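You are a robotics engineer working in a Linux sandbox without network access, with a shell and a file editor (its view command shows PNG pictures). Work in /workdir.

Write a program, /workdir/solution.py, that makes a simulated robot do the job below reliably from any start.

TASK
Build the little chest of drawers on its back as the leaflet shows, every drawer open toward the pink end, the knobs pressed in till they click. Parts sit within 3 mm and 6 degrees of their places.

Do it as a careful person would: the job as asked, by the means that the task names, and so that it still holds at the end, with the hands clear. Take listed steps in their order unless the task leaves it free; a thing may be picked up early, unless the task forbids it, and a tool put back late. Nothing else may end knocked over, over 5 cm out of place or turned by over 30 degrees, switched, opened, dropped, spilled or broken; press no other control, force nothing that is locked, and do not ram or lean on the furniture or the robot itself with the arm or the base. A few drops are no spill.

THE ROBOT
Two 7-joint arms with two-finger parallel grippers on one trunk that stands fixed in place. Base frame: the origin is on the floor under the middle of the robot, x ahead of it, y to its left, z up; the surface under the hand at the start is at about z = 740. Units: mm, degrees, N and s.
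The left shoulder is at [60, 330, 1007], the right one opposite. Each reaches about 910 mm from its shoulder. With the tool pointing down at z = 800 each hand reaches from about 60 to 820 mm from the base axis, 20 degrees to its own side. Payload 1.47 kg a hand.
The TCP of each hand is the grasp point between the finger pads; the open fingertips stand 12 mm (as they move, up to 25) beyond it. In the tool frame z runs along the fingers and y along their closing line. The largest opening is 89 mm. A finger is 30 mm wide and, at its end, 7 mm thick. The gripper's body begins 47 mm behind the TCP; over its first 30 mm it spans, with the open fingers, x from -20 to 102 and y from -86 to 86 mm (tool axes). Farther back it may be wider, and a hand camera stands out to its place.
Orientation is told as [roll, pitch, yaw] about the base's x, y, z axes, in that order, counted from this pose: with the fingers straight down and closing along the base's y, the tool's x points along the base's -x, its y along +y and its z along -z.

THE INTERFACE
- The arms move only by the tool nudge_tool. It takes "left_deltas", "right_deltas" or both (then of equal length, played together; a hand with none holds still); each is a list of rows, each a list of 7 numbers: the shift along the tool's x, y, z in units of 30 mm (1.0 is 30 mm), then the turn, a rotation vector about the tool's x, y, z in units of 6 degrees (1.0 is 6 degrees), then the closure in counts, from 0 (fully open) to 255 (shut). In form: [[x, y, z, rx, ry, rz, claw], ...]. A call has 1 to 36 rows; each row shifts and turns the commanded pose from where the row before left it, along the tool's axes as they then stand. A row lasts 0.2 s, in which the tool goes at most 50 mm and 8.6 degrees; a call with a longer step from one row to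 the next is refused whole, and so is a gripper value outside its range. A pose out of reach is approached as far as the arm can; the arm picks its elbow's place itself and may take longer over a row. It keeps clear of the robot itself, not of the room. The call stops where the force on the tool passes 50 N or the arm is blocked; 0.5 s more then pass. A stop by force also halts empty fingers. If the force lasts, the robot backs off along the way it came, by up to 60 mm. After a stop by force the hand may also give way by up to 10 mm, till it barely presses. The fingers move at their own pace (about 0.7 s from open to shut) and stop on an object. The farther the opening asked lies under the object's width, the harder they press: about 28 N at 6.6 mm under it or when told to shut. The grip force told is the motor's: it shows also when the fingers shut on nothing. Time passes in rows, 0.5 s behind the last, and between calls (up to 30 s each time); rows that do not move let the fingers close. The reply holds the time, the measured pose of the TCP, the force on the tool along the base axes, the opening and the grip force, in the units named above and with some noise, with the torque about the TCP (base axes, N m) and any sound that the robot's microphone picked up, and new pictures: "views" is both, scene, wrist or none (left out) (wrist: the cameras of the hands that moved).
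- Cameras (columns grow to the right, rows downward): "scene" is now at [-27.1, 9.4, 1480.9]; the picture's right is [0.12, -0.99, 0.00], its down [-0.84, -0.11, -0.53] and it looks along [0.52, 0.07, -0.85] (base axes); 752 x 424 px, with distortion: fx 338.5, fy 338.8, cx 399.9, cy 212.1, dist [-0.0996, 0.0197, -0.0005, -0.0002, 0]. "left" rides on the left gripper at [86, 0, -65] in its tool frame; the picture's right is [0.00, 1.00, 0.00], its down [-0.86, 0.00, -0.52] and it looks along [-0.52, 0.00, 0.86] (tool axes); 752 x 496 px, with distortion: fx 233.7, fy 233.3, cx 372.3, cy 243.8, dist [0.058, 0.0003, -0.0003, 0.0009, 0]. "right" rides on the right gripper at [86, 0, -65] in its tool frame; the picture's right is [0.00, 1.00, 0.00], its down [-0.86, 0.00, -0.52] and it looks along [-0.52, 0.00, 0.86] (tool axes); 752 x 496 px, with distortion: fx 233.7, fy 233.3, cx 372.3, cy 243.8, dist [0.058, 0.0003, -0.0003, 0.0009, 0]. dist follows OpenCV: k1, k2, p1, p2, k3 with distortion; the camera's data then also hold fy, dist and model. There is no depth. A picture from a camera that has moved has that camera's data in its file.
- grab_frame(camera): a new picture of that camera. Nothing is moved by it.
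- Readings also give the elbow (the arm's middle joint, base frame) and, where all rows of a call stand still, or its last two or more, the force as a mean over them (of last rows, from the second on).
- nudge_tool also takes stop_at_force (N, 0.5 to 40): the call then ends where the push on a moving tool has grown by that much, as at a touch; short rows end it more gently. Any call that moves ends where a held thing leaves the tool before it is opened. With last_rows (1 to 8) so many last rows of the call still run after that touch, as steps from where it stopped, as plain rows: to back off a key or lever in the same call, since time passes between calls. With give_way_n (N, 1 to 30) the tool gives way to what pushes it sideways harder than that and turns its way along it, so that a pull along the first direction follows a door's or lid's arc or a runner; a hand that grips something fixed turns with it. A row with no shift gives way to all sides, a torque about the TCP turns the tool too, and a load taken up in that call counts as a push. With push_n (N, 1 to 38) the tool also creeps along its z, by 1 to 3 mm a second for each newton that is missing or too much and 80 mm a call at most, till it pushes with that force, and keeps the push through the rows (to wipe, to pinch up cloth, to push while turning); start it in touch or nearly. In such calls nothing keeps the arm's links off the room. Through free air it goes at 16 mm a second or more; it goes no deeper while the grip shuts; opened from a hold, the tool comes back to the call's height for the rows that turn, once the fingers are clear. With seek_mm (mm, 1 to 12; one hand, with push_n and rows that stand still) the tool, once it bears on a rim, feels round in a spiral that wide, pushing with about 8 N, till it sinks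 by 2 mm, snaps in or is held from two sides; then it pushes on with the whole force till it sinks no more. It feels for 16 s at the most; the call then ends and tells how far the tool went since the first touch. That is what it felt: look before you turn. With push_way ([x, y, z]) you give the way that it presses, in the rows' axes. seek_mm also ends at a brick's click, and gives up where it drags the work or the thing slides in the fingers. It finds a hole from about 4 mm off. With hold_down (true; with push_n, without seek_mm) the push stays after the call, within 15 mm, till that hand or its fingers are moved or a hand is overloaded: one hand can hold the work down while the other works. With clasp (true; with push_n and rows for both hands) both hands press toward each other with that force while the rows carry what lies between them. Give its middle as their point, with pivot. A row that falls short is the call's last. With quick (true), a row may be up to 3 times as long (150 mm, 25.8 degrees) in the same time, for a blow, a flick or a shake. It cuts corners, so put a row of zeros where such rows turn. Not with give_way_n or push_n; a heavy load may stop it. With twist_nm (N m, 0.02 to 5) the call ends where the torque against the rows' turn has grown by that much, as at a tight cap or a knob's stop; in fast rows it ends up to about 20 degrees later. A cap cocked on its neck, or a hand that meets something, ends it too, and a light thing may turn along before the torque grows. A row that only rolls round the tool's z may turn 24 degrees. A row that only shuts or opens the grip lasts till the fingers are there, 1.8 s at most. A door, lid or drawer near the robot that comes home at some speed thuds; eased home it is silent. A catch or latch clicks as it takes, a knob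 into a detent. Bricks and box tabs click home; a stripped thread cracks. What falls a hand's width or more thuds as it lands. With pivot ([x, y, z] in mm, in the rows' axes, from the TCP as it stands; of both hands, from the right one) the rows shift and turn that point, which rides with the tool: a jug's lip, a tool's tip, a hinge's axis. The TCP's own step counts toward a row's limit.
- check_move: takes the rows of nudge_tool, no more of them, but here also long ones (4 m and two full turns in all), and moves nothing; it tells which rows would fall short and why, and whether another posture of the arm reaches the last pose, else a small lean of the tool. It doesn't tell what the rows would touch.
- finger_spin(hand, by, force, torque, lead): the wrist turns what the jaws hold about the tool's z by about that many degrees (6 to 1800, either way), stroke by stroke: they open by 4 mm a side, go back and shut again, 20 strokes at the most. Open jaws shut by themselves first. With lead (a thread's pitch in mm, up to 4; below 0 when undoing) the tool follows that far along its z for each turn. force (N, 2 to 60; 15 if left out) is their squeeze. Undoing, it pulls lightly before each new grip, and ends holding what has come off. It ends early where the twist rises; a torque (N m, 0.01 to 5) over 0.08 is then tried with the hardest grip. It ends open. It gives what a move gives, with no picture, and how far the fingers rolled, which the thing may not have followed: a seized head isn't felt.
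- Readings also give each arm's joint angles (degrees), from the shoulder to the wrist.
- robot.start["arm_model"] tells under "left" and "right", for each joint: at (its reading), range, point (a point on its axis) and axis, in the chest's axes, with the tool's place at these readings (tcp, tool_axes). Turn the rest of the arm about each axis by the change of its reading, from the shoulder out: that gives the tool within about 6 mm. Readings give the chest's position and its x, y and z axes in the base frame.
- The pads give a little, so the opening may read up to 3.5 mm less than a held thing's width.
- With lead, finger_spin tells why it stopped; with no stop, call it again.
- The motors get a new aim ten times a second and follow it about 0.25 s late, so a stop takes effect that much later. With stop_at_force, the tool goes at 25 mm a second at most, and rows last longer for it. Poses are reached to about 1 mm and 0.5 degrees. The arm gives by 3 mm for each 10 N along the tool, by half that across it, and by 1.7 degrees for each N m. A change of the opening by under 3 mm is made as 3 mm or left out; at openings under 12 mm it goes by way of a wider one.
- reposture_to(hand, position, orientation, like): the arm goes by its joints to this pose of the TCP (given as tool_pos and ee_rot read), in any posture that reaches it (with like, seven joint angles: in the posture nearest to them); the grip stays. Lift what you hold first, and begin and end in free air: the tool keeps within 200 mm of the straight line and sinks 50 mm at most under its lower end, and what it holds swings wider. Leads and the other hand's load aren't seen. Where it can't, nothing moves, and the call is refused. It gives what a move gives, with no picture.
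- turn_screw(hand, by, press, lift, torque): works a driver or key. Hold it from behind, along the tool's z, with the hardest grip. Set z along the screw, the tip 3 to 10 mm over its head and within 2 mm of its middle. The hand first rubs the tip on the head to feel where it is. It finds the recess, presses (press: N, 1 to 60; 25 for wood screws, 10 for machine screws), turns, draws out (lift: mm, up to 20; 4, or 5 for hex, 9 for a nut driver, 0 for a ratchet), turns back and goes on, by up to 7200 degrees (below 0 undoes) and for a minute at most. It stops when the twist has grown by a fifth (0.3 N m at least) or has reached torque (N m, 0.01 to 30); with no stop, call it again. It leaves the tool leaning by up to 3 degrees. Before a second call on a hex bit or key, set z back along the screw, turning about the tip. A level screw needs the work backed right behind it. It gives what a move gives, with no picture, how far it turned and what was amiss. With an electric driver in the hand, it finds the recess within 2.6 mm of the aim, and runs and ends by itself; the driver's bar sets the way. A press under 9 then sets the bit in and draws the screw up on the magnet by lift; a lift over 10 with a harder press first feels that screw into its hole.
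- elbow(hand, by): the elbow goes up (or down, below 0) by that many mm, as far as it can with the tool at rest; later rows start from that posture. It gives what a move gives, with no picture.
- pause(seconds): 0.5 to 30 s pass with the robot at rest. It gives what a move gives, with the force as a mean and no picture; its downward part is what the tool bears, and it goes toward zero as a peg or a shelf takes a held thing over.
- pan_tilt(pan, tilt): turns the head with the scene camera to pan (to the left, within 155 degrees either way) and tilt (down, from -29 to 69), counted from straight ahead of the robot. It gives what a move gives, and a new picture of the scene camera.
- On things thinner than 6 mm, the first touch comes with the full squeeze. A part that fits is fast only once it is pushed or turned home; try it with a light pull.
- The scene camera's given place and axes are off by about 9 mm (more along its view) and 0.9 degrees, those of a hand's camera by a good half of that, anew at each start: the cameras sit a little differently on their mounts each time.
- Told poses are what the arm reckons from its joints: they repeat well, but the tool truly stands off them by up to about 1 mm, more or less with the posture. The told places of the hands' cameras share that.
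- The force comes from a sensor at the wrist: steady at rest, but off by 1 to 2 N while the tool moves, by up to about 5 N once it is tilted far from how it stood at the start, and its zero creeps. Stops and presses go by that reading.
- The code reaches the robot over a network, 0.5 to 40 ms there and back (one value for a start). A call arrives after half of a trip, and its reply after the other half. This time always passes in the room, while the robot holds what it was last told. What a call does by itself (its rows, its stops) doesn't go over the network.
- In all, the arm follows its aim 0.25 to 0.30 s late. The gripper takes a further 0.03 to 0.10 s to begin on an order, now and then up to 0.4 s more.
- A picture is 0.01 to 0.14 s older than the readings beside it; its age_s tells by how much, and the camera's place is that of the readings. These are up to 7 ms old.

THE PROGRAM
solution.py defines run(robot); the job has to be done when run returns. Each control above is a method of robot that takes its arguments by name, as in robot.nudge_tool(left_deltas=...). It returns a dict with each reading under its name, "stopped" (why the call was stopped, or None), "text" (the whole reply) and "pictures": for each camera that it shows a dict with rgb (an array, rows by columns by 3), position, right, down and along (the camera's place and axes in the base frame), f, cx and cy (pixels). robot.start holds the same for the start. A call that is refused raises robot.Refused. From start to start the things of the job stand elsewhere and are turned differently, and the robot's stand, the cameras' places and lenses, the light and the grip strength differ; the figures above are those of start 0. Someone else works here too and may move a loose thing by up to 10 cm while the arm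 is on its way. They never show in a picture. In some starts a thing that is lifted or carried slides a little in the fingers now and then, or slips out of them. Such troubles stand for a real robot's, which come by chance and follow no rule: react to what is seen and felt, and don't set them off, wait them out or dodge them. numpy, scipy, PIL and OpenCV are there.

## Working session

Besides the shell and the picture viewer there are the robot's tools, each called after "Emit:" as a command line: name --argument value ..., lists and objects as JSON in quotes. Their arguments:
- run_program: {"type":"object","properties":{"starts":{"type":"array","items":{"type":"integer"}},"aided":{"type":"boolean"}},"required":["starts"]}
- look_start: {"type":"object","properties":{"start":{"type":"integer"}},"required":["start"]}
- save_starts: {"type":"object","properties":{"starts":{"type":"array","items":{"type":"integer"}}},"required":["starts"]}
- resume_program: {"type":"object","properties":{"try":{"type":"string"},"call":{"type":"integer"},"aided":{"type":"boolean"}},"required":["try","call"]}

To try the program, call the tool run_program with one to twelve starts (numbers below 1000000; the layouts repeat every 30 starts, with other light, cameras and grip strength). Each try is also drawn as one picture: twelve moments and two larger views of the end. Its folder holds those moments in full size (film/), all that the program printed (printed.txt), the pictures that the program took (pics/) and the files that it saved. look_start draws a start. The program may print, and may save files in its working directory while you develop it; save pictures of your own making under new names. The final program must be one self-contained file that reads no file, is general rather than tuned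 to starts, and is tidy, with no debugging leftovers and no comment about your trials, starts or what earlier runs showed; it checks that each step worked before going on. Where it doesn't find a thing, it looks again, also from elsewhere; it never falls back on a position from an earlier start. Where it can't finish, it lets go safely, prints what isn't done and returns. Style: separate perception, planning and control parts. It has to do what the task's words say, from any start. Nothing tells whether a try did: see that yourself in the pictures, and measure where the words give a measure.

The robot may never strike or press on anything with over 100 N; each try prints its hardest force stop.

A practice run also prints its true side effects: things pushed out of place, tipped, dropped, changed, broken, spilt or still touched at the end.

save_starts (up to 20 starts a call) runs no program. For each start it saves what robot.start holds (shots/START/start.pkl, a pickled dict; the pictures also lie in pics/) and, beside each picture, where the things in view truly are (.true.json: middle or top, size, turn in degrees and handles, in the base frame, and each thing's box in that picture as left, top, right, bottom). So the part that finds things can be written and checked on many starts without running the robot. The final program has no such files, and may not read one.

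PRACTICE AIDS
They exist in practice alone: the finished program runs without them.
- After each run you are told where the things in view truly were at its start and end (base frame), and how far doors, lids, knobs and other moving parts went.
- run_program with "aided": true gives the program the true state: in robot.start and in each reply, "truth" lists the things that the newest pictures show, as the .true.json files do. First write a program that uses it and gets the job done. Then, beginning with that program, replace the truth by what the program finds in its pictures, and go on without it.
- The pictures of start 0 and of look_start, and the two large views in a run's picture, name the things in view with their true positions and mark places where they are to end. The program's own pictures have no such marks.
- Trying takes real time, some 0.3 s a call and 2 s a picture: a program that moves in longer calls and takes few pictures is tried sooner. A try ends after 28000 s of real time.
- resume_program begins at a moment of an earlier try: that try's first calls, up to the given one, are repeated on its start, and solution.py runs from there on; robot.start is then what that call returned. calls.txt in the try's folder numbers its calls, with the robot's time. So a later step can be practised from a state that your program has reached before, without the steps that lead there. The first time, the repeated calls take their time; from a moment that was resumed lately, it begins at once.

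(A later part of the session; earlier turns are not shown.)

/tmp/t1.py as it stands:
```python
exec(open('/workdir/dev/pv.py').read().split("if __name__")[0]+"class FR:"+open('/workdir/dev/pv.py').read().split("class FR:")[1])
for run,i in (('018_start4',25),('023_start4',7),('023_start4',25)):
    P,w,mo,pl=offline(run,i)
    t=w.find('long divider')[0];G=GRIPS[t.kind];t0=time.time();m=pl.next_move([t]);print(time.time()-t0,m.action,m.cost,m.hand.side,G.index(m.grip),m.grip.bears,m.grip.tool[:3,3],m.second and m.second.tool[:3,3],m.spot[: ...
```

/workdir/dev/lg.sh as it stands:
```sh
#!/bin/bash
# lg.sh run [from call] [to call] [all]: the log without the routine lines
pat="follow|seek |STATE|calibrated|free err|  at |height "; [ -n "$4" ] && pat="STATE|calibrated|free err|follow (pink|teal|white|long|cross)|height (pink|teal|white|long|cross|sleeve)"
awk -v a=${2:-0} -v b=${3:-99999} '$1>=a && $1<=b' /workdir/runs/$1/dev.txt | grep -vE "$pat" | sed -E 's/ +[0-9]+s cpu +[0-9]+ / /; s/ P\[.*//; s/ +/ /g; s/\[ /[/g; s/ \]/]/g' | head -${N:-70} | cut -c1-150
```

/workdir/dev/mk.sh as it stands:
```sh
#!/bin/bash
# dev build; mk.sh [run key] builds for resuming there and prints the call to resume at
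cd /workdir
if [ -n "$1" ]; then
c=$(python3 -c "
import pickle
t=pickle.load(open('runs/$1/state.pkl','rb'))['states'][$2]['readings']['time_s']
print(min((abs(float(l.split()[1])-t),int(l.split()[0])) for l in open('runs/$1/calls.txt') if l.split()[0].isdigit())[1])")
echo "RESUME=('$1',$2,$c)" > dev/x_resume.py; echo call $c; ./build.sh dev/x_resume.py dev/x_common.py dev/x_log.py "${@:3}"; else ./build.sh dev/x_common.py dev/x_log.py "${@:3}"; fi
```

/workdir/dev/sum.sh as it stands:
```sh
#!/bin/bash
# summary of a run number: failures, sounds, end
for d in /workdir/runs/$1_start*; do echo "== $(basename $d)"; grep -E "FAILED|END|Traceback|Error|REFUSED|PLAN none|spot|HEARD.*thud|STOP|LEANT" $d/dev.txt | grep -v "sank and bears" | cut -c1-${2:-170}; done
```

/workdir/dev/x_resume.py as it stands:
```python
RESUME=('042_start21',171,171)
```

Emit:
resume_program --try "runs/042_start21" --call 171 --aided true

```text
start 21: the program ran to its end; ended at 1444 s after 627 calls; force stops 0; side effects: none; picture: runs/043_start21/film.png
truly, at the start (base frame, mm): gold chest back middle [583.0, 211.0, 748.0], turned -95.0 degrees; blue chest sleeve middle [449.0, 386.0, 770.0], turned 62.0 degrees; two-slot divider middle [589.0, 400.0, 776.0], turned -90.0 degrees; one-slot divider middle [626.0, 400.0, 776.0], turned -90.0 degrees; one-slot divider middle [662.0, 400.0, 776.0], turned -90.0 degrees; pink little drawer middle [410.0, 103.0, 770.0], turned -19.0 degrees; pink little drawer middle [500.0, 66.0, 770.0], turned -104.0 degrees; white little drawer middle [425.0, -4.0, 770.0], turned 9.0 degrees; white little drawer middle [550.0, -40.0, 770.0], turned -31.0 degrees; teal little drawer middle [453.0, -119.0, 770.0], turned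 -109.0 degrees; teal little drawer middle [517.0, -111.0, 770.0], turned -91.0 degrees; drawer knob middle [765.0, -33.0, 747.0], turned -178.0 degrees; drawer knob middle [468.0, -185.0, 747.0], turned 17.0 degrees; drawer knob middle [592.0, 73.0, 747.0], turned -141.0 degrees; drawer knob middle [713.0, -97.0, 747.0], turned -13.0 degrees; drawer knob middle [683.0, -196.0, 747.0], turned -12.0 degrees
truly, at the end (base frame, mm): gold chest back middle [564.0, 207.0, 748.0], turned -93.0 degrees; blue chest sleeve middle [564.0, 208.0, 773.0], turned 87.0 degrees; two-slot divider middle [564.0, 208.0, 773.0], turned -3.0 degrees; one-slot divider middle [543.0, 208.0, 773.0], turned -93.0 degrees; one-slot divider middle [585.0, 207.0, 773.0], turned 87.0 degrees; pink little drawer middle [606.0, 175.0, 773.0], turned 87.0 degrees; pink little drawer middle [609.0, 235.0, 773.0], turned 87.0 degrees; white little drawer middle [563.0, 178.0, 773.0], turned 87.0 degrees; white little drawer middle [566.0, 238.0, 773.0], turned 87.0 degrees; teal little drawer middle [524.0, 240.0, 773.0], turned 87.0 degrees; teal little drawer middle [519.0, 181.0, 773.0], turned 87.0 degrees; drawer knob middle [524.0, 240.0, 808.0], turned -164.0 degrees; drawer knob middle [609.0, 235.0, 808.0], turned -123.0 degrees; drawer knob middle [606.0, 175.0, 808.0], turned -127.0 degrees; drawer knob middle [563.0, 178.0, 808.0], turned -77.0 degrees; drawer knob middle [566.0, 238.0, 808.0], turned 179.0 degrees
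truly, parts that move: brown postal box right front ear turns from 90 (shut) to 0 (open) degrees: 0 at the start, 0 to 0 on the way, 0 at the end
The chest is built.
```

```bash
cd /workdir && dev/sum.sh 043 150; N=70 dev/lg.sh 043_start21 171 330 | cut -c1-170; dev/mk.sh 042_start24 597
```

```text
== 043_start21
 171  299s cpu   6 p-1  PLAN drag cross divider [587.81 304.12 749.78] left g- c13.5 spot [431.12 347.54 741.71]
 195  367s cpu  27 p4   PLAN set down cross divider [468.99 312.18 741.5 ] left g27 c21.2 spot [531.27 235.2  804.46]
 231  442s cpu  47 p11  PLAN hand over cross divider [511.28 257.43 805.09] left g25 c18.1 spot [502.    78.79 891.21] HANDOVER g12
 257  494s cpu  49 p17  PLAN hand over cross divider [502.2   99.22 869.87] right g12 c8.9 spot [502.  70. 940.] HANDOVER g0
 391  722s cpu  77 p45  FAILED the teal drawer is not where it was
 568 1035s cpu 123 p83  STOP nudge_tool stopped in row 5 (left hand): the held thing left the tool; the commanded pose is now the measured one
 568 1035s cpu 123 p83  FAILED the left hand was stopped: stopped in row 5 (left hand): the held thing left the tool; the commanded pose is now the me
 588 1073s cpu 137 p88  PLAN set down knob [ 447.44 -191.32  751.  ] left g78 c13.0 spot [ 385. -165.  752.]
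 698 1277s cpu 172 p108 PLAN set down knob [591.34  74.26 747.  ] left g2 c7.2 spot [ 385. -165.  747.]
 743 1350s cpu 183 p116 PLAN set down knob [764.5  -33.08 747.  ] right g55 c24.8 spot [ 385. -165.  747.]
 798 1444s cpu 187 p126 END ['rack', 'strip']
 171 p-1 PLAN drag cross divider [587.81 304.12 749.78] left g- c13.5 spot [431.12 347.54 741.71]
 173 p-1 shut 0.0 g19.2
 175 p-1 guard 2 stop err[-0.15 0.28 3.69 -0.1 0.1 0.1] F[-0.2 -0.1 0.9]
 178 p-1 press 8 {'rows': 6, 'along': array([-159.33, 14.65, -0.])} d[-155.5 15.1 -12.4] F[2.5 -0.1 8.2]
 188 p2 anyhow cross divider True [469.1 312.13 741.5] up[-0. 1. -0.] terr [-0.9 1.13 0.5] -0.4
 195 p4 anyhow cross divider True [468.99 312.18 741.5] up[-0. 1. 0.] terr [-1.01 1.18 0.5] -0.5
 195 p4 PLAN set down cross divider [468.99 312.18 741.5] left g27 c21.2 spot [531.27 235.2 804.46]
 205 p6 shut 60.1 g17.9
 211 p6 guard 3 stop err[0.15 -0.06 2.57 0.07 -0.07 -0.07] F[0. 0.1 0.5]
 224 p9 anyhow cross divider True [511.15 257.45 805.23] up[0. 1. -0.01] terr [-0.85 1.45 1.23] 0.2
 231 p11 anyhow cross divider True [511.28 257.43 805.09] up[0. 1. -0.] terr [-0.72 1.43 1.09] 0.3
 231 p11 PLAN hand over cross divider [511.28 257.43 805.09] left g25 c18.1 spot [502. 78.79 891.21] HANDOVER g12
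 241 p13 shut 60.1 g19.3
 247 p14 held1 cross divider d[-0.54 -0.57 0.41 0.07 0.17 0.08] terr [0.2 1.3 0.64] -0.3
 250 p15 held1 cross divider d[-0.07 -0.07 0.11 -0.09 -0.06 0.03] terr [0.26 1.17 0.51] -0.2
 253 p15 shut 2.8 g20.7
 257 p17 held2 cross divider d[0.29 -0.01 0.37 -0.01 -0.14 0.13] terr [0.2 1.12 -0.13] -0.2
 257 p17 PLAN hand over cross divider [502.2 99.22 869.87] right g12 c8.9 spot [502. 70. 940.] HANDOVER g0
 263 p18 held1 cross divider d[-0.65 0.29 -0.07 0.05 -0.04 0.02] terr [0.29 0.91 -0.42] 88.2
 267 p20 held2 cross divider d[3.32 -0.04 -6.72 -0.75 -6.37 -0.28] terr [0.75 -10.46 0.45] -9.7
 270 p20 shut 3.2 g21.1
 274 p22 held2 cross divider d[-0.69 -0.1 -1.99 -0.36 -1.3 -0.29] terr [0.58 -8.14 -1.02] 78.6
 274 p22 PLAN build in cross divider [502.58 90.86 938.98] left g0 c0.0 place [0. 21.5] 0
 282 p24 held2 cross divider d[3.11 -0.18 -7.53 -0.02 -5.26 0.08] terr [0.19 0.81 -0.63] -0.1
 285 p26 held2 cross divider d[-0.01 -0.32 1.29 -0.04 -0.41 0.32] terr [0.17 1.19 -1.08] 0.3
 304 p29 shut 0.0 g18.6
 307 p29 press 12 {'rows': 12} d[1.9 -0.3 -0.4] F[-2.2 0.9 11.6]
 308 p29 press 2 {'rows': 6} d[-2.5 -0.1 0.5] F[0.1 0.5 1.2]
 309 p29 PLAN build in teal drawer [516.26 -110.86 770.] right g6 c0.0 place [-29.5 43.] 0
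 320 p31 shut 53.6 g13.6
 325 p32 held1 teal drawer d[0.12 0.58 0.12 0. 0.48 -0.03] terr [-0.18 0.48 -0.62] 0.0
 327 p33 held1 teal drawer d[-0.21 -0.34 0.06 0.01 0.17 -0.01] terr [-0.13 0.61 0.03] 0.0
call 597
2981 solution.py
```

Emit:
resume_program --try "runs/042_start24" --call 597 --aided true

```text
start 24: the program ran to its end; ended at 1242 s after 102 calls; force stops 0; side effects: none; picture: runs/044_start24/film.png
truly, at the start (base frame, mm): gold chest back middle [540.0, 118.0, 748.0], turned -18.0 degrees; blue chest sleeve middle [464.0, 305.0, 770.0], turned 167.0 degrees; two-slot divider middle [589.0, 300.0, 776.0], turned -90.0 degrees; one-slot divider middle [626.0, 300.0, 776.0], turned -90.0 degrees; one-slot divider middle [662.0, 300.0, 776.0], turned -90.0 degrees; pink little drawer middle [360.0, 26.0, 770.0], turned -94.0 degrees; pink little drawer middle [435.0, -17.0, 770.0], turned -86.0 degrees; white little drawer middle [526.0, -27.0, 770.0], turned -3.0 degrees; white little drawer middle [529.0, -131.0, 770.0], turned -106.0 degrees; teal little drawer middle [392.0, -171.0, 770.0], turned 135.0 degrees; teal little drawer middle [479.0, -213.0, 770.0], turned -72.0 degrees; drawer knob middle [593.0, -160.0, 747.0], turned 156.0 degrees; drawer knob middle [586.0, -210.0, 747.0], turned 139.0 degrees; drawer knob middle [613.0, -283.0, 747.0], turned -116.0 degrees; drawer knob middle [734.0, -139.0, 747.0], turned -139.0 degrees; drawer knob middle [610.0, -31.0, 747.0], turned 144.0 degrees
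truly, at the end (base frame, mm): gold chest back middle [542.0, 122.0, 748.0], turned -18.0 degrees; blue chest sleeve middle [541.0, 122.0, 773.0], turned 162.0 degrees; two-slot divider middle [541.0, 122.0, 773.0], turned -108.0 degrees; one-slot divider middle [548.0, 142.0, 773.0], turned 162.0 degrees; one-slot divider middle [535.0, 102.0, 773.0], turned -18.0 degrees; pink little drawer middle [526.0, 173.0, 773.0], turned 162.0 degrees; pink little drawer middle [583.0, 153.0, 773.0], turned 162.0 degrees; white little drawer middle [570.0, 113.0, 773.0], turned 162.0 degrees; white little drawer middle [513.0, 132.0, 773.0], turned 162.0 degrees; teal little drawer middle [500.0, 92.0, 773.0], turned 162.0 degrees; teal little drawer middle [556.0, 72.0, 773.0], turned 163.0 degrees; drawer knob middle [500.0, 92.0, 808.0], turned 108.0 degrees; drawer knob middle [526.0, 173.0, 808.0], turned 146.0 degrees; drawer knob middle [583.0, 153.0, 808.0], turned 162.0 degrees; drawer knob middle [513.0, 132.0, 808.0], turned -112.0 degrees; drawer knob middle [556.0, 72.0, 808.0], turned -122.0 degrees
The chest is built.
```

```bash
cd /workdir && dev/sum.sh 044 150; N=30 dev/lg.sh 043_start21 555 590 all| cut -c1-170;  N=70 dev/lg.sh 042_start20 135 236 all | grep -v "follow sleeve\| at " | cut -c1-150
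```

```text
== 044_start24
 616 1086s cpu  22 p4   PLAN drag knob [ 734.24 -138.22  747.  ] right g- c15.8 spot [ 825.06 -160.1   747.  ]
 646 1152s cpu  33 p9   PLAN set down knob [ 833.88 -194.96  747.  ] right g7 c11.9 spot [ 385. -165.  747.]
 699 1242s cpu  37 p19  END ['rack', 'strip']
 557 p81 PLAN build in knob [467.66 -184.76 747.] left g0 c0.0 place [29.5 -43.] 180
 560 p81 at left [444. -192. 827.] q[54. 42. 2. 81. -10. 56. -102.]
 562 p82 follow knob True m0.85 d1.6/0.0 terr [1.16 0.84 0.] 0.0 
 564 p83 follow knob True m0.87 d0.4/0.0 terr [0.86 0.54 0.] 0.0 
 567 p83 shut 14.0 g16.0
 568 p83 STOP nudge_tool stopped in row 5 (left hand): the held thing left the tool; the commanded pose is now the measured one
 568 p83 FAILED the left hand was stopped: stopped in row 5 (left hand): the held thing left the tool; the commanded pose is now the measured one
 581 p86 anyhow knob True [448.34 -191.02 751.] up[0. 0. -1.] terr [0.34 -0.02 0.] 90.2
 588 p88 anyhow knob True [447.44 -191.32 751.] up[-0. -0. -1.] terr [-0.56 -0.32 0.] 90.2
 588 p88 PLAN set down knob [447.44 -191.32 751.] left g78 c13.0 spot [385. -165. 752.]
 137 p38 shut 2.9 g24.8
 146 p40 held2 cross divider d[-2.76 0.4 0.72 0.03 0.36 0.04] terr [-0.59 -1.15 -0.81] -0.4
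 149 p42 held2 cross divider d[-1.43 -0.41 -2.96 -0.07 -0.01 0.09] terr [-1.58 -2.8 1.58] -0.0
 151 p42 guard 3 stop err[-0.17 0.17 6.05 -0.07 0.01 -0.04] F[-0.5 -0.3 1.4]
 154 p44 held2 cross divider d[-0.37 -0.43 -0.4 0.02 0.23 0.05] terr [-0.8 -2.84 1.89] -0.1
 156 p44 guard 3 stop err[0.22 0.1 6.25 0.17 -0.19 -0.06] F[-0.4 0. 0.9]
 159 p46 held2 cross divider d[0.46 0.16 0.3 -0.04 0.51 0.07] terr [-1.28 -2.27 1.67] -0.2
 161 p46 guard 3 stop err[0.27 0.74 6.35 0.14 0.06 0.3] F[-0.4 -0.1 1.]
 164 p48 held2 cross divider d[0.05 0.23 -0.49 -0.06 0.22 0.07] terr [-1.28 -2.47 2.8] -0.8
 166 p48 guard 3 stop err[0.36 0.27 6.84 0.18 0.12 0.09] F[-0.2 0.1 0.6]
 169 p50 held2 cross divider d[-0.02 0.05 0.11 0. 0.44 0.03] terr [-1.02 -3.19 2.4] -0.4
 171 p50 guard 3 stop err[0.52 0.25 6.63 0.13 0.1 -0.2] F[0.1 0.2 0.2]
 174 p52 held2 cross divider d[-0.32 -0.37 0.48 0.04 0.1 0.07] terr [-1.75 -3.02 2.26] -0.4
 176 p52 guard 3 stop err[0.14 0.07 6.16 0.29 0.06 -0.06] F[-0.1 0.2 -0.2]
 179 p54 held2 cross divider d[1.77 0.47 1.67 0.02 0.14 0.01] terr [-1.11 -1.22 0.24] -0.8
 181 p54 guard 3 stop err[0.23 -0.39 4.14 0.21 -0.21 0.13] F[-0.1 0.3 0.9]
 184 p56 held2 cross divider d[0.2 -0.25 1.88 0.13 0.6 0.11] terr [-0.67 -0.78 -1.75] -1.1
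 187 p56 guard 5 stop err[-0.08 0.27 52.75 -0.03 0.03 0.21] F[-0.4 0.4 0.5]
 189 p56 guard 5 stop err[0.27 -0.33 51.55 -0.44 0.04 0.01] F[0.1 0.1 -0.2]
 191 p56 guard 5 stop err[-0.4 -0.4 50.75 -0.1 0.15 0.] F[-0.1 0.2 0.8]
 194 p58 held2 cross divider d[-1.45 -0.3 -2.7 0.21 -0.65 0.02] terr [-1.39 -2.12 0.28] -0.2
 196 p58 guard 3 stop err[0.1 0.12 5.99 -0.26 0.15 -0.18] F[-0.2 0. 0.1]
 199 p60 held2 cross divider d[1.72 0.19 2.25 -0.19 -0.83 0.] terr [-1.1 -0.72 -0.93] -0.2
 201 p60 guard 3 stop err[0.04 -0.21 2.41 -0.06 0.06 0.1] F[-0.3 0.4 0.4]
 204 p62 held2 cross divider d[-0.29 -0.23 -0.19 -0.15 0.09 0.02] terr [-1.39 -0.66 -1.36] -0.8
 206 p62 guard 3 stop err[-0.13 0.41 3.51 0.18 -0.21 -0.02] F[-0.4 0.4 0.3]
 209 p64 held2 cross divider d[-1.33 0.06 -1.87 0.24 0.37 0.05] terr [-1.47 -2.19 1.38] -0.3
 211 p64 guard 3 stop err[-0.04 0.15 6.01 -0.09 0.03 -0.04] F[-0.4 0. 0.8]
 214 p66 held2 cross divider d[0.05 -0.06 -0.12 -0.15 -0.08 -0.02] terr [-1.61 -2. 1.6] -0.3
 216 p66 guard 3 stop err[-0.26 -0.81 5.03 -0.1 0.03 -0.06] F[-0.2 0.2 -0.1]
 219 p68 held2 cross divider d[-0.35 0.09 -0.14 -0.1 0.12 -0.03] terr [-1.17 -2.61 2.14] -0.1
 221 p68 guard 3 stop err[0.12 -0.97 6.18 0.12 -0.03 -0.05] F[-0.3 0. -0.1]
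 224 p70 held2 cross divider d[0.86 -0.58 0.17 0.09 0.1 -0.] terr [-0.61 -1.14 1.61] -0.6
 226 p70 guard 3 stop err[-0.37 -0.22 6.08 -0.02 -0.2 -0.09] F[-0.6 0. 0.8]
 229 p72 held2 cross divider d[-0.03 0.26 0.17 -0.02 0.12 -0.02] terr [-1.21 -1.51 1.9] -0.7
```

```bash
cd /workdir && cat src/45_tracking.py; cat /tmp/k16.py
```

```text
# ======================================================================================
# Perception: keeping track of the parts
# ======================================================================================


def spun(frame, shape, axis):
    """The pose turned half round one of its own axes, about the shape's middle."""
    return frame @ pose(shape.middle) @ turn(*(180 * np.eye(3)[axis])) @ pose(-shape.middle)


def face_unevenness(pictures, frame, side, screens):
    """How unevenly lit a drawer's big face is in its best view: an open side is uneven. None without such a view."""
    grid = np.stack(np.meshgrid(np.arange(-22, 23, 2.0), [19.0 * side], np.arange(8, 53, 2.0)), -1).reshape(-1, 3)
    points, middle = apply(frame, grid), apply(frame, grid.mean(0))
    sizes = [side * frame[:3, 1] @ (p.eye - middle) * p.focal[0] / ((p.eye - middle) ** 2).sum() for p in pictures]
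    for k in np.argsort(sizes)[::-1]:
        if sizes[k] > 0.13 and pictures[k].shows(points, screens).all():
            light = np.log(sample(pictures[k].smooth, pictures[k].project(points)).sum(1) + 6)
            light = cv2.blur(light.reshape(23, 23), (3, 3)).ravel()
            plane = np.c_[np.ones(len(grid)), grid[:, ::2]]
            return float(np.std(light - plane @ np.linalg.lstsq(plane, light, rcond=None)[0]))
    return None


def shows_hole(pictures, frame, screens):
    """Whether the drawer's face that should have the hole has it; None if no picture looks at that face."""
    angles = np.arange(8) * math.pi / 4
    ring = np.c_[np.cos(angles), np.sin(angles), np.zeros(8)]
    spots = np.array([(x, y, DEPTH) for x in (-1.5, 0, 1.5) for y in (-1.5, 0, 1.5)])
    face = apply(frame, DEPTH * UP)
    sizes = [frame[:3, 2] @ (p.eye - face) * p.focal[0] / ((p.eye - face) ** 2).sum() * p.shows(face[None], screens)[0]
             for p in pictures]
    if max(sizes, default=0) < 0.3:
        return None
    picture = pictures[int(np.argmax(sizes))]

    def light(points):
        return sample(picture.smooth, picture.project(apply(frame, points))).sum(-1)

    return bool((light(spots) / light(spots[:, None] + 6 * ring).min(1)).min() < 0.85)


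class Tracker:
    """Keeps the world's things in line with the pictures."""

    def __init__(self, world):
        self.world = world

    def _mates(self, thing):
        """The things that move with this one."""
        return [thing] if thing.place is None else self.world.chest

    def _screens(self, thing, frame):
        """What may hide a thing that has this pose."""
        middle, screens = apply(frame, thing.shape.middle), Boxes()
        for mate in self._mates(thing):
            if mate is not thing:
                screens += mate.shape.boxes.moved(frame @ inverse(thing.pose) @ mate.pose)
        above = middle[2] - 3 if thing.kind == "knob" else -math.inf
        return (screens + self.world.solids(self._mates(thing), near=middle, above=above)).grown(-0.2)

    def _fit(self, thing, frame, pictures, wide=1.0):
        """Slides and turns a pose, at its height, to where the pictures show the thing. Also how well they agree."""
        shape, screens = thing.shape, self._screens(thing, frame)
        views = nearest_views(pictures, apply(frame, shape.middle), 4, 0.7 * shape.half[1])
        if thing.kind == "knob":
            def match(start, reach, yaws, cell):
                yaws = yaws if abs(frame[2, 2]) < 0.5 else [0]
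                return match_silhouette(views[:3], shape, paints_of("knob"), start, reach, yaws, screens, cell)

            alike, turned = (match(frame, 6 * wide, yaws, 0.6) for yaws in (range(-24, 25, 12), range(36, 325, 12)))
            return match(turned[0] if turned[1] > alike[1] + 0.06 else alike[0], 2, range(-10, 11, 2), 0.3)
        swing = wide * min(5.0, 170 / np.linalg.norm(shape.half))
        ranges = {0: (3 * wide, 0.75 * wide), 1: (3 * wide, 0.75 * wide), 5: (swing, swing / 4)}
        if thing.kind in DIVIDERS and frame[2, 2] > 0.99:
            pivot, spread = frame, (3, 3, 0.01, 2, 0, 3)
        else:
            pivot, spread = pose(apply(frame, shape.middle)), (3, 3, 0.01, 0, 0, 3)
        return fit_pose(views, shape, search_pose(views, shape, frame, pivot, ranges, screens), pivot, spread, screens)

    def _fit_freely(self, thing, frame, witnesses):
        """Refines a pose in all six ways. Also gives how well edges and paint agree with it."""
        pictures, shape, screens = [w.picture for w in witnesses], thing.shape, self._screens(thing, frame)
        if thing.kind == "knob":
            return self._fit(thing, frame, pictures)
        frame, merit = fit_pose(pictures, shape, self._turned_right(thing, frame, pictures),
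                                pose(apply(frame, shape.middle)), [3] * 6, screens)
        paint, seen = np.sum([w.paint_at(apply(frame, shape.core)) for w in witnesses], (0, 2))
        return levelled(frame, shape), merit * paint / max(seen, 0.4 * len(shape.core))

    def _turned_right(self, thing, frame, pictures):
        """Of the poses with the same silhouette, the one that the details show; in doubt, the nearest to the last."""
        shape, screens = thing.shape, self.world.solids([thing], coarse=True).grown(2)
        options = [frame, spun(frame, shape, 2)]
        options += [spun(option, shape, 1) for option in options]

        def merit(option):
            nearness = -gap(option, thing.pose)[1] / 1000
            if thing.kind == "drawer":
                mouth, bottom = (face_unevenness(pictures, option, side, screens) for side in (-1, 1))
                holes = [shows_hole(pictures, end, screens) for end in (option, spun(option, shape, 1))]
                votes = [0 if u is None else np.clip((u - 0.065) / 0.03, -1, 1) for u in (mouth, bottom)]
                votes += [0 if h is None else 2 * h - 1 for h in holes]
                return np.dot(votes, (1, -1, 1, -1)) + nearness
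            if thing.kind in DIVIDERS:
                views = nearest_views(pictures, apply(frame, shape.middle), 3, 20)
                outlines = [Outline(p, shape, option, self._screens(thing, option)) for p in views]
                return sum(o.strength(option[None])[0] - 0.2 * len(o.points) for o in outlines if len(o.points)) + nearness
            return option[2, 2] + nearness

        return frame if thing.kind == "knob" else max(options, key=merit)

    def _moved(self, thing, frame):
        """Takes over a new pose; what is built together moves together."""
        motion = frame @ inverse(thing.pose)
        if gap(frame, thing.pose)[0] > 8:
            thing.missed = []
        for part in self._mates(thing):
            part.pose, part.lost = rigid(motion @ part.pose), False

    def _looks(self, thing):
        """The shape and the paints by which a thing's silhouette is known."""
        if thing.place is None or thing.kind == "back":
            return thing.shape, paints_of(thing.kind, thing.colour)
        return Shape(thing.shape.hull, []), ["blue", "board", "gold"] + list(ROWS)

    def in_view(self, thing, picture):
        """Whether nothing hides the place where the thing should be."""
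        return sample(picture.open_pixels(self._screens(thing, thing.pose)), picture.project(thing.skin)).mean() > 0.85

    def follow(self, thing, pictures):
        """Refines the pose of a thing that should be about where it was. Tells whether it is there."""
        frame, merit = self._fit(thing, thing.pose, pictures)
        if merit < 0.75 and thing.kind != "knob":
            rough, score = match_silhouette(nearest_views(pictures, thing.middle, 3), *self._looks(thing), thing.pose, 14,
                                            np.arange(-12, 13, 3), self.world.solids(self._mates(thing)).grown(1.5))
            if score > 0.2:
                frame, merit = max((frame, merit), self._fit(thing, rough, pictures), key=lambda fit: fit[1])
        if merit < (0.3 if thing.kind == "knob" else 0.42):
            return False
        lying = thing.kind in DIVIDERS and abs(frame[2, 2]) < 0.8
        self._moved(thing, self._turned_right(thing, frame, pictures) if thing.kind == "drawer" or lying else frame)
        return True

    def candidates(self, thing, pictures, rests=None, tries=4):
        """Rough poses of a lost thing as it may rest on the table, as (score, pose), the best first."""
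        if thing.place is not None:
            rests = [(shift(z=TABLE + thing.place[2, 3]), 180)]
        found = search(pictures, *self._looks(thing), rests or RESTS[thing.kind], self.world, self._mates(thing), tries)
        others = self.world.solids(self._mates(thing), coarse=True)
        return [(score, frame) for score, frame in found
                if score > 0.15 and others.distance(apply(frame, [thing.shape.middle]))[0] > 0]

    def seek(self, thing, pictures, rests=None):
        """Searches the whole table for a lost thing. Tells whether it was found."""
        fits = [(score, *self._fit(thing, frame, pictures, 1.4)) for score, frame in self.candidates(thing, pictures, rests)[:4]]
        fits = [fit for fit in fits if fit[2] > (0.3 if thing.kind == "knob" else 0.45)]
        if fits:
            frame = max(fits, key=lambda fit: fit[2] * math.sqrt(fit[0]))[1]
            self._moved(thing, self._turned_right(thing, frame, pictures) if thing.place is None else
                        min(frame, spun(frame, thing.shape, 2), key=lambda option: gap(option, thing.pose)[1]))
        return bool(fits)

    def seek_anyhow(self, thing, pictures, near, reach):
        """Searches round a place for a loose part, however it lies. Tells whether it was found."""
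        known = self.world.solids([thing]).grown(-0.3)
        witnesses = [Witness(p, paints_of(thing.kind, thing.colour), known) for p in pictures]
        frames = knob_poses(witnesses, near, reach) if thing.kind == "knob" else \
            tumbled_poses(witnesses, thing.shape, near, reach)
        seats = {tuple(place[:2, 3]): self.world.seat(place) for place in self.world.places_for(thing)}
        slots = [self.world.rack.pose @ shift(0, k * RACK_PITCH, RACK_FLOOR) for k in (-1, 0, 1) if thing.kind in DIVIDERS]
        frames += [frame for frame in [*seats.values(), *slots, thing.pose] if np.linalg.norm((frame[:3, 3] - near)[:2]) < reach]
        frames += [self._fit(thing, frame, pictures, 1.4)[0] for _, frame in self.candidates(thing, pictures, tries=2)[:2]]
        frame, merit = max((self._fit_freely(thing, frame, witnesses) for frame in frames), key=lambda fit: fit[1],
                           default=(None, 0))
        if merit > 0.4:
            self._moved(thing, frame)
        return merit > 0.4

    def seek_in_rack(self, dividers, pictures):
        """Finds these dividers side by side in their rack. Tells whether all of them were found."""
        others, best = self.world.solids(dividers).grown(1.5), (0.55 * len(dividers), None)
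        for spot in rack_spots(pictures, self.world, others):
            boards = top_edges(nearest_views(pictures, spot, 3), spot, others, len(dividers))
            for order in itertools.permutations(boards, len(dividers)):
                scores, frames = zip(*(board[thing.kind] for board, thing in zip(order, dividers)))
                if all(abs(wrap(yaw_of(frame) - yaw_of(frames[0]), 180)) < 7 for frame in frames):
                    best = max(best, (sum(scores), frames), key=lambda option: option[0])
            if best[0] > 0.75 * len(dividers):
                break
        for thing, frame in zip(dividers, best[1] or ()):
            self._moved(thing, frame)
        found = best[1] is not None and all([self.follow(thing, pictures) for thing in dividers])
        if found and len(dividers) == 3:
            middle = np.mean([thing.middle for thing in dividers], 0)
            self._moved(self.world.rack, flat_pose(*middle[:2], TABLE, yaw_of(dividers[0].pose)))
        return found

    def glimpse(self, thing, pictures):
        """Places a standing thing roughly, by its silhouette alone."""
        for score, frame in self.candidates(thing, pictures, [UPRIGHT], 3)[:1]:
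            if score > 0.3:
                self._moved(thing, frame)

    def follow_chest(self, pictures):
        """Refines the chest's pose, and then where the dividers stand in their play. Tells whether it is there."""
        if not self.follow(self.world.base, pictures):
            return False
        for part in self.world.chest:
            if part.kind in DIVIDERS:
                screens, seat = self.world.solids([part], near=part.middle).grown(-0.2), self.world.seat(part.place)
                part.pose = fit_pose(pictures, part.shape, seat, seat, (0, 0.3, 0, 0, 0, 0.25), screens)[0]
        return True

    def align(self, picture):
        """Turns a picture's camera so that it shows the chest where it is known to be: the arms disagree a little."""
        base = self.world.base
        screens, eye = self._screens(base, base.pose), picture.frame
        start = search_pose([picture], base.shape, base.pose, eye, {3: (1.2, 0.2), 4: (1.2, 0.2)}, screens)
        frame, merit = fit_pose([picture], base.shape, start, eye, (0.7, 0.7, 0.7, 1, 1, 0.3), screens, base.pose)
        if merit > 0.5:
            picture.told = base.pose @ inverse(frame) @ picture.told

    def opening_for(self, thing, place, picture):
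        """The seat of a part, moved to the middle of the opening that it has to go through."""
        seat = self.world.seat(place)
        if thing.kind == "knob":
            top = seat[:3, 3] - KNOB_COLLAR * UP
            drawer = min((t for t in self.world.chest if t.kind == "drawer"), key=lambda t: np.linalg.norm(t.middle - top))
            pixel = find_hole(picture, top, 3)
            if pixel is not None and picture.shows(top[None], thing.shape.boxes.grown(2).moved(thing.pose))[0]:
                drawer.pose = pose(picture.on_level(pixel, top[2])[0] - apply(drawer.pose, DEPTH * UP)) @ drawer.pose
            return pose(apply(drawer.pose, (DEPTH + KNOB_COLLAR) * UP), seat[:3, :3])
        if thing.kind == "drawer":
            for part in self.world.chest:
                home = self.world.seat(part.place)
                if part.kind in DIVIDERS and abs(apply(inverse(home), seat[:3, 3])[1]) < 35:
                    offset = apply(inverse(part.pose), seat[:3, 3])[1] - apply(inverse(home), seat[:3, 3])[1]
                    seat = pose(-offset / 2 * home[:3, 1]) @ seat
            seat = seat @ shift(x=math.copysign(0.2, place[0, 3]))
        return seat

    def height_over_seat(self, thing, pictures):
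        """Fits a part that has been let go in the chest. Gives how high it stands; None if it isn't seen there."""
        seat = self.world.seat(thing.place)
        if thing.kind == "knob":
            others = self.world.solids([thing], above=seat[2, 3])
            scores = [match_silhouette([p], thing.shape, paints_of("knob"), seat, 3, [0], others, 0.5)[1] for p in pictures]
            return 0.0 if max(scores) > 0.2 else None
        screens, fits = self.world.solids([thing], near=thing.middle).grown(-0.2), []
        for height in (0, 4, 8, 12, 16, 20):
            fits.append(fit_pose(pictures, thing.shape, raised(seat, height), seat, (0.4, 0.4, 30, 0.1, 0.1, 0.5), screens))
            if fits[-1][1] > 0.7:
                break
        frame, merit = max(fits, key=lambda fit: fit[1])
        return frame[2, 3] - seat[2, 3] if merit > 0.35 else None

    def held_pose(self, thing, pictures, opening):
        """Where a held thing truly is, as it may have slid or swung between the pads; where it was, if that is unclear.

        The first picture is the holding hand's, which sees a board that it pinches only edge-on."""
        if thing.kind == "knob":
            fits = [match_silhouette(pictures, thing.shape, paints_of("knob"), thing.pose, reach, [0], Boxes(), 0.25)
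                    for reach in (2.5, 7)]
            frame, score = fits[bool(fits[1][1] > fits[0][1] + 0.1)]
            sharper, merit = centred_on_top(pictures[0], frame) if frame[2, 2] > 0.9 else (None, 0)
            return sharper if merit > 0.5 else frame if score > 0.45 else thing.pose
        screens, watched = self.world.solids([thing], near=thing.middle).grown(-0.2), len(pictures) > 1
        pivot, free = pictures[0].tool @ shift(z=fingertip(opening) - 9), (2, 1, 2, 0.4, 2, 0.3)
        start = search_pose(pictures, thing.shape, thing.pose, pivot, {0: (1.5, 0.5), 1: (1.5, 0.5)}, screens)
        frame, merit = fit_pose(pictures, thing.shape, start, pivot, free if watched else (1, 1, 0.2, 0.4, 0.6, 0.3),
                                screens, thing.pose)
        if watched or merit < 0.7 and (thing.kind not in DIVIDERS or opening > 10):
            starts = [search_pose(pictures[-1:], thing.shape, frame, pivot, {0: (9, 1), 2: (15, 1), 4: (16, 1)}, screens)]
            if watched:     # a board that has slid to the fingertips may hang askew
                rolled = search_pose(pictures[:1], thing.shape, starts[0], pivot, {1: (2, 0.5), 3: (12, 1)}, screens)
                starts.append(search_pose(pictures, thing.shape, rolled, pivot, {0: (3, 1), 2: (6, 1), 3: (2, 1)}, screens))
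            for start in starts:
                other = fit_pose(pictures, thing.shape, start, pivot, free, screens)
                if other[1] > merit + (0.03 if watched else 0.12):
                    frame, merit = other
        return frame if merit > 0.3 else thing.pose
exec(open('/tmp/t1.py').read().split('\n')[0])
for d in sys.argv[1:]:
    P,ex=open_run('runs/'+d);seen=0;last=None
    L=[l for l in open(f'runs/{d}/dev.txt') if 'held2' in l]
    for l in L:
        i=int(re.search(r' p(\d+) ',l).group(1));terr=np.array(re.search(r'terr \[([^\]]*)\]',l).group(1).split(),float)
        s=[x for x in ex['snap'] if x[0]==i and x[1]=='held']
        if not s or not any(x[0]==i and x[1]=='follow' for x in ex['snap']): continue
        w=world_at(ex,i);T=Tracker(w);pics=[P[i-1],P[i]]
        th=min(w.loose(*DIVIDERS),key=lambda t:np.linalg.norm(t.middle-pics[0].tool[:3,3]));old=th.pose
        n=len(w.chest);seen=seen+1 if n==last else 0;last=n
        if seen>2: continue
        b0=w.base.pose;T.follow_chest(pics[:1]);told=pics[1].told;T.align(pics[1]);new=T.held_pose(th,pics,3)
        th.pose=new;T.follow_chest(pics)
        ax=old[:3,:3];print(d,i,str(th),'old',terr@ax,'new',(terr+apply(new,th.shape.middle)-apply(old,th.shape.middle))@ax,'chest',(w.base.pose-b0)[:3,3]@ax,'cam',rotation_vector(inverse(told)@pics[1].told),'tilt %.1f %.1f roll %.1f'%(math.degrees(old[2,0]),math.degrees(new[2,0]),math.degrees(new[2,1])))
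```

```bash
cd /workdir && python3 dev/pv.py 042_start20 41,42 2 176,0,576,400; N=12 dev/lg.sh 042_start20 140 150 all | cut -c1-150
```

```text
 141 p38 at left [447. 222. 910.] q[4. -9. 11. 136. 2. 53. 87.]
 146 p40 follow sleeve True m0.50 d0.5/0.2 terr [0.02 -0.37 -0.03] 0.0 
 146 p40 held2 cross divider d[-2.76 0.4 0.72 0.03 0.36 0.04] terr [-0.59 -1.15 -0.81] -0.4
 146 p40 follow sleeve True m0.61 d0.1/0.0 terr [-0.01 -0.3 -0.03] 0.0 
 149 p42 follow sleeve True m0.53 d0.4/0.0 terr [-0.34 -0.08 -0.03] 0.0 
 149 p42 held2 cross divider d[-1.43 -0.41 -2.96 -0.07 -0.01 0.09] terr [-1.58 -2.8 1.58] -0.0
 149 p42 follow sleeve True m0.54 d0.1/0.0 terr [-0.35 -0.01 -0.03] 0.0 
```

View /workdir/v/a.png

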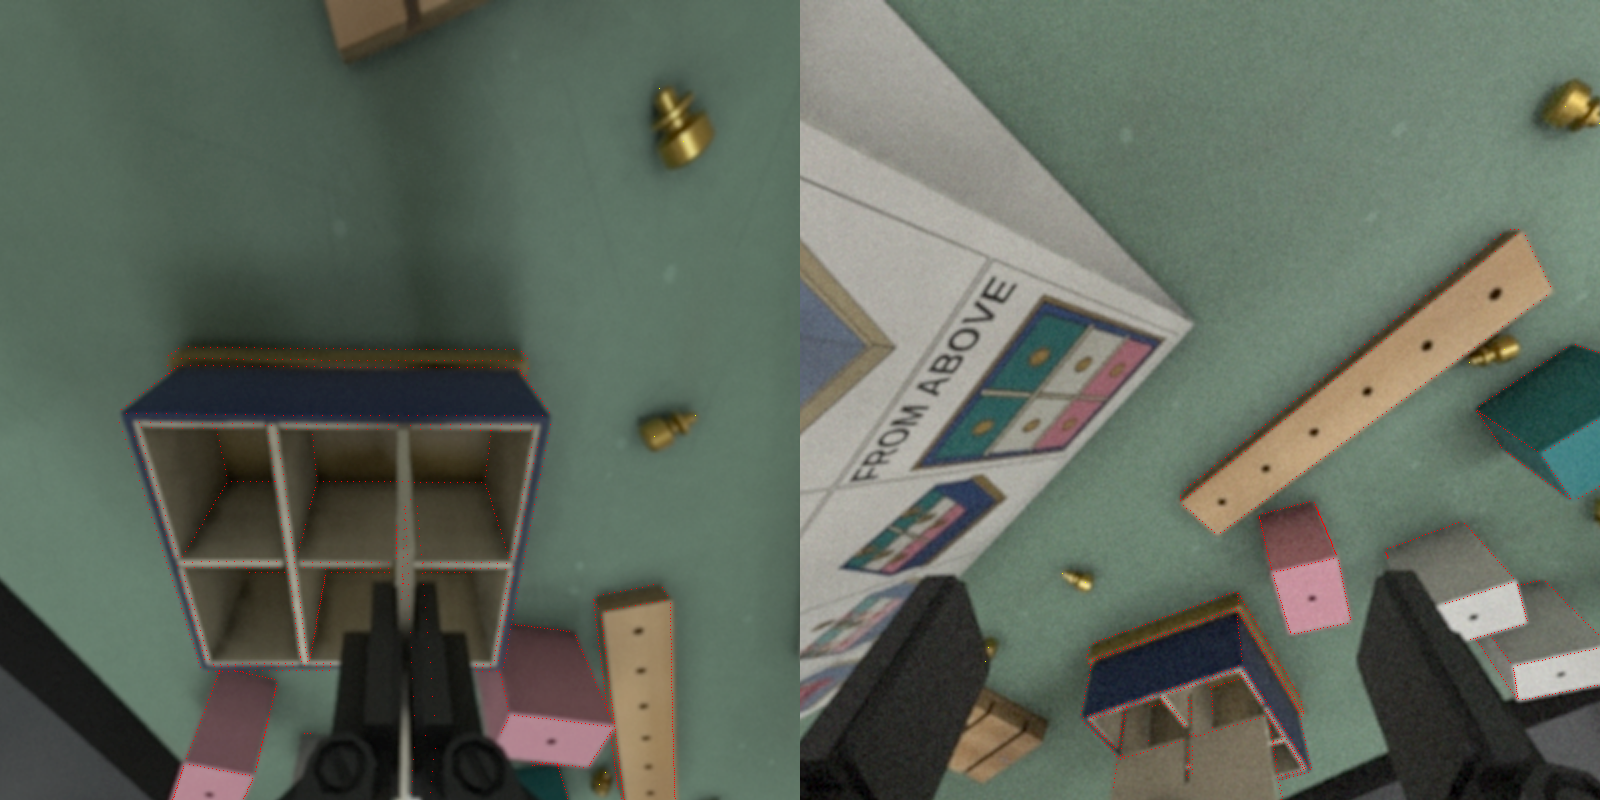

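```bash
cd /workdir && python3 dev/pv.py 042_start20 42,56 4 280,280,480,480; cp v/a.png v/b.png; sed -n 1,205p src/40_parts.py
```

```text
# ======================================================================================
# Perception: finding the parts, and calibrating the cameras on them
# ======================================================================================

# How each kind of part can rest: its pose over a spot of the table, and the yaw after which it looks the same.
UPRIGHT, IN_RACK = (shift(z=TABLE), 180), (shift(z=TABLE + RACK_FLOOR), 180)
FLAT = shift(z=TABLE + 1.5) @ turn(x=90) @ shift(z=-DEPTH / 2), 180
RESTS = {
    "back": [UPRIGHT],
    "sleeve": [UPRIGHT],
    "long divider": [IN_RACK, FLAT],
    "cross divider": [IN_RACK, FLAT],
    "drawer": [UPRIGHT, (shift(z=TABLE + 19) @ turn(x=90) @ shift(z=-DEPTH / 2), 180),
               (shift(z=TABLE + 27) @ turn(y=90) @ shift(z=-DEPTH / 2), 180)],
    "knob": [(shift(z=TABLE + KNOB_RADIUS) @ turn(y=-90), 360), (shift(z=TABLE + KNOB_TOP) @ turn(x=180), 1)],
}


def paints_of(kind, colour=None):
    return {"back": ["gold"], "sleeve": ["blue", "board"], "drawer": [colour], "strip": ["wood"],
            "knob": ["brass", "mirroring brass", "glinting brass"]}.get(kind, ["board"])


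def nearest_views(pictures, point, count, radius=0.0):
    """The sharpest pictures among those that show the point, or a place that far beside it."""
    places = point + radius * np.array([(x, y, 0) for x in (-1, 0, 1) for y in (-1, 0, 1)])
    showing = [p for p in pictures if p.shows(places).any()]
    return sorted(showing, key=lambda p: np.linalg.norm(p.eye - point) / p.focal[0])[:count]


def match_silhouette(pictures, shape, paints, frame, reach, yaws, others, cell=None):
    """Slides and turns a resting shape until its silhouette best fills the paint. Gives the pose and a score up to 1."""
    middle = apply(frame, shape.middle)
    cell = cell or min(np.linalg.norm(shape.half) / 20, 2.5)
    turned = [pose(middle) @ turn(z=yaw) @ pose(-middle) @ frame for yaw in yaws]
    span = math.ceil(reach / cell)
    total, weight = (np.zeros((len(turned), 2 * span + 1, 2 * span + 1)) for _ in range(2))
    for picture in pictures:
        rays = np.array([apply(f, shape.pieces) for f in turned]) - picture.eye
        if rays[..., 2].max() > -15:
            continue
        shadows = (picture.eye + rays * ((middle[2] - picture.eye[2]) / rays[..., 2:]) - middle)[..., :2] / cell
        size = math.ceil(np.abs(shadows).max()) + 5
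        if size > 130:
            continue
        points = Grid.around(middle, (size + span) * cell - 1e-6, cell).at(middle[2])
        paint, seen = (m.astype(np.float32) for m in picture.witness(points, paints, picture.open_pixels(others)))
        for k, shadow in enumerate(shadows):
            inside = np.zeros((2 * size + 1, 2 * size + 1), np.uint8)
            for piece in shadow:
                hull = cv2.convexHull(np.round((piece[:, ::-1] + size) * 16).astype(np.int32))
                cv2.fillConvexPoly(inside, hull, 1, cv2.LINE_8, 4)
            ring = cv2.dilate(inside, cv2.getStructuringElement(cv2.MORPH_ELLIPSE, (7, 7))) - inside
            inside, ring = np.float32(inside / inside.sum()), np.float32(ring / ring.sum())
            visible = cv2.matchTemplate(seen, inside, cv2.TM_CCORR)
            total[k] += cv2.matchTemplate(paint, 2 * inside - 0.6 * ring, cv2.TM_CCORR) - visible
            weight[k] += visible
    k, i, j = np.unravel_index(total.argmax(), total.shape)
    return shift((i - span) * cell, (j - span) * cell) @ turned[k], total[k, i, j] / max(weight[k, i, j], 0.7)


def likely_spots(pictures, shape, paints, rest, world, others, count):
    """Places on the table where the pictures agree on the paint, the likeliest first."""
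    size = np.sort(np.abs(rest[:3, :3]) @ shape.half)[1] * 2
    grid = Grid(min(size / 4, 6.0))
    points = grid.at(apply(rest, shape.middle)[2])
    paint, seen = tally(pictures, points, paints, others)
    usable = world.on_table(points) & (world.fixtures.distance(points.reshape(-1, 3)).reshape(seen.shape) > 5)
    width, share = max(2, round(0.8 * size / grid.cell)), (paint / (seen + 0.2)) ** 2
    merit = (ndimage.uniform_filter(share, width) - 0.9 * ndimage.uniform_filter(share, 3 * width)) * usable
    spots = []
    while merit.max() > 0.04 and len(spots) < count:
        spots.append(points.reshape(-1, 3)[merit.argmax()])
        merit[np.linalg.norm(points - spots[-1], axis=2) < 0.9 * size] = 0
    return spots


def search(pictures, shape, paints, rests, world, skip, tries):
    """Poses of a shape that rests on the table and is none of the things known, as (score, pose), the best first."""
    others = world.solids(skip).grown(1.5)
    found = []
    for rest, period in rests:
        radius = np.linalg.norm(shape.half)
        yaws = np.arange(0, period, np.clip(240 / radius, 3, 15))
        for spot in likely_spots(pictures, shape, paints[:1], rest, world, others, tries):
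            frame, views = shift(*(spot - apply(rest, shape.middle))) @ rest, nearest_views(pictures, spot, 4)
            frame, score = match_silhouette(views, shape, paints, frame, 0.6 * radius, yaws, others)
            found.append((score, frame))
    return sorted(found, key=lambda f: -f[0])


def rack_spots(pictures, world, others):
    """Places where boards may stand, those nearest to the kit's other parts first."""
    kit = np.mean([t.middle for t in world.things if t.kind in ("back", "sleeve")], 0)
    spots = likely_spots(pictures, SHAPES["sleeve"], ["board"], IN_RACK[0], world, others, 4)
    return sorted(spots, key=lambda spot: np.linalg.norm(spot - kit))


def top_edges(pictures, spot, others, count, reach=120):
    """Boards that stand in the rack near a spot, found by their bright top edges, the plainest first.

    Each is given as its score and pose under each kind's name; the kinds differ in length and notches."""
    points = Grid.around(spot, reach, 1.0).at(TABLE + RACK_FLOOR + DEPTH)
    layers = []
    for picture in pictures:
        paint, seen = picture.witness(points, ["board", "white"], picture.open_pixels(others))
        light = np.log(sample(picture.smooth, picture.project(points)).sum(2) + 6)
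        sharpness = picture.focal[0] / np.linalg.norm(picture.eye - points[reach, reach])
        layers.append((np.dstack([light, cv2.dilate(paint, np.ones((5, 5))), seen]).astype(np.float32), sharpness ** 2))
    if not layers:
        return []
    line = np.c_[np.arange(-70, 71), np.zeros(141), np.full(141, DEPTH - 1)]
    kernels = {kind: np.float32(SHAPES[kind].boxes.distance(line) < 0)[:, None] / 118 for kind in DIVIDERS}
    yaws, scores = np.arange(0, 180, 2.0), {kind: [] for kind in DIVIDERS}
    for yaw in yaws:
        total, weight = 0, 0.05
        for layer, trust in layers:
            turned = cv2.warpAffine(layer, cv2.getRotationMatrix2D((reach, reach), -yaw, 1), layer.shape[:2])
            light, paint, seen = np.moveaxis(turned, 2, 0)
            rise = light - np.maximum(np.roll(light, 4, 1), np.roll(light, -4, 1))
            total, weight = total + trust * seen * (2 * np.clip(rise / 0.1, 0, 1) * paint - 1), weight + trust * seen
        for kind, kernel in kernels.items():
            scores[kind].append(cv2.filter2D(np.float32(total / weight), -1, kernel, borderType=cv2.BORDER_CONSTANT))
    scores = {kind: np.array(maps) for kind, maps in scores.items()}
    offsets = points[..., :2] - points[reach, reach, :2]
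    places = np.array([offsets @ rotation((0, 0, yaw))[:2, :2].T for yaw in yaws], np.float32) + points[reach, reach, :2]
    merit, found = np.maximum(*scores.values()), []
    while len(found) < count and merit.max() > 0:
        k, i, j = np.unravel_index(merit.argmax(), merit.shape)
        first = max(i - 10, 0)
        rows = {kind: first + maps[k, first:i + 11, j].argmax() for kind, maps in scores.items()}
        found.append({kind: (scores[kind][k, row, j], flat_pose(*places[k, row, j], TABLE + RACK_FLOOR, yaws[k]))
                      for kind, row in rows.items()})
        local = (places - places[k, i, j]) @ rotation((0, 0, yaws[k]))[:2, :2]
        merit[(np.abs(local) < (100, 15)).all(-1)] = 0
    return found


def find_hole(picture, place, reach):
    """The pixel of a drawer's hole on the level of `place`, within reach of it; None if it isn't plain to see."""
    def patch(centre, radius, cell):
        points = Grid.around(centre, radius, cell).at(place[2])
        return sample(picture.smooth, picture.project(points)).sum(2) + 1, points

    if not picture.shows(place[None])[0] or unit(picture.eye - place)[2] < 0.35:
        return None
    grey, points = patch(place, reach + 6, 0.5)
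    grey = cv2.GaussianBlur(grey, (0, 0), 2.5)
    around = [np.roll(grey, (round(11 * math.cos(a)), round(11 * math.sin(a))), (0, 1)) for a in np.arange(12) * math.pi / 6]
    darkness = (grey / np.min(around, 0))[12:-12, 12:-12]
    if darkness.min() > 0.85:
        return None
    centre = points[12:-12, 12:-12].reshape(-1, 3)[darkness.argmin()]
    for _ in range(3):
        grey, points = patch(centre, 5.5, 0.25)
        radii = np.linalg.norm(points - centre, axis=2)
        face = np.median(grey[(radii > 4.3) & (radii < 5.5)])
        weights = np.clip((face - grey) / max(face - np.median(grey[radii < 2]), 1) * 1.5 - 0.25, 0, 1) * (radii < 4.3)
        if weights.sum() < 40:
            return None
        centre = np.average(points.reshape(-1, 3), 0, weights.ravel())
    return picture.project(centre) if picture.shows(centre[None])[0] else None


def centred_on_top(picture, frame):
    """An upright knob's pose, slid level until its evenly lit top fits the picture. Also how well it fits, up to 1."""
    top = apply(frame, KNOB_TOP * UP)
    points = Grid.around(top, 11, 0.2).at(top[2])
    radii, radius = np.linalg.norm(points - top, axis=2), KNOB_PROFILE[0, 1]
    light = np.log(sample(picture.smooth, picture.project(points)) + 6)
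    alike = np.float32(np.exp(-((light - np.median(light[radii < 3], 0)) ** 2).sum(2) / 0.45 ** 2))
    disc = np.float32(2.0 * (radii < radius) - (radii < radius + 1.5))[17:-17, 17:-17]
    merit = cv2.GaussianBlur(cv2.matchTemplate(alike, disc, cv2.TM_CCORR), (0, 0), 3) / (radii < radius).sum()
    return pose(points[38:-38, 38:-38].reshape(-1, 3)[merit.argmax()] - top) @ frame, merit.max()


def calibrate_on_holes(pictures, drawers):
    """Adjusts the cameras' mounts and the drawers' places until the holes agree in all the pictures."""
    cameras = list(dict.fromkeys(p.camera for p in pictures))
    holes = np.array([apply(d.pose, DEPTH * UP) for d in drawers])
    values = np.zeros(6 * len(cameras) + 2 * len(holes))

    def unpack(v):
        mounts = {camera: twist(v[6 * k:6 * k + 6]) for k, camera in enumerate(cameras)}
        return mounts, holes + np.pad(v[6 * len(cameras):].reshape(-1, 2), ((0, 0), (0, 1)))

    for reach, tolerances in ((15.0, (8, 3, 1.5)), (4.0, (1, 0.5, 0.4))):
        sightings = [(p, k, find_hole(p, hole, reach)) for p in pictures for k, hole in enumerate(unpack(values)[1])]
        sightings = [s for s in sightings if s[2] is not None]
        if len(sightings) < 4:
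            return 0

        def errors(v, sightings=sightings):
            mounts, places = unpack(v)
            return np.concatenate([p.project(places[k], p.told @ mounts[p.camera]) - uv for p, k, uv in sightings])

        for tolerance in tolerances:
            spread = ([5.0] * 3 + [0.6] * 3) * len(cameras) + [20.0] * holes[:, :2].size
            values = minimise(errors, np.full(2 * len(sightings), 10.0), spread, values, tolerance=tolerance)
        for camera, mount in unpack(values)[0].items():
            camera.correction = mount
    for drawer, before, after in zip(drawers, holes, unpack(values)[1]):
        drawer.pose = pose(after - before) @ drawer.pose
    return int((np.abs(errors(values).reshape(-1, 2)).max(1) < 1).sum())
```

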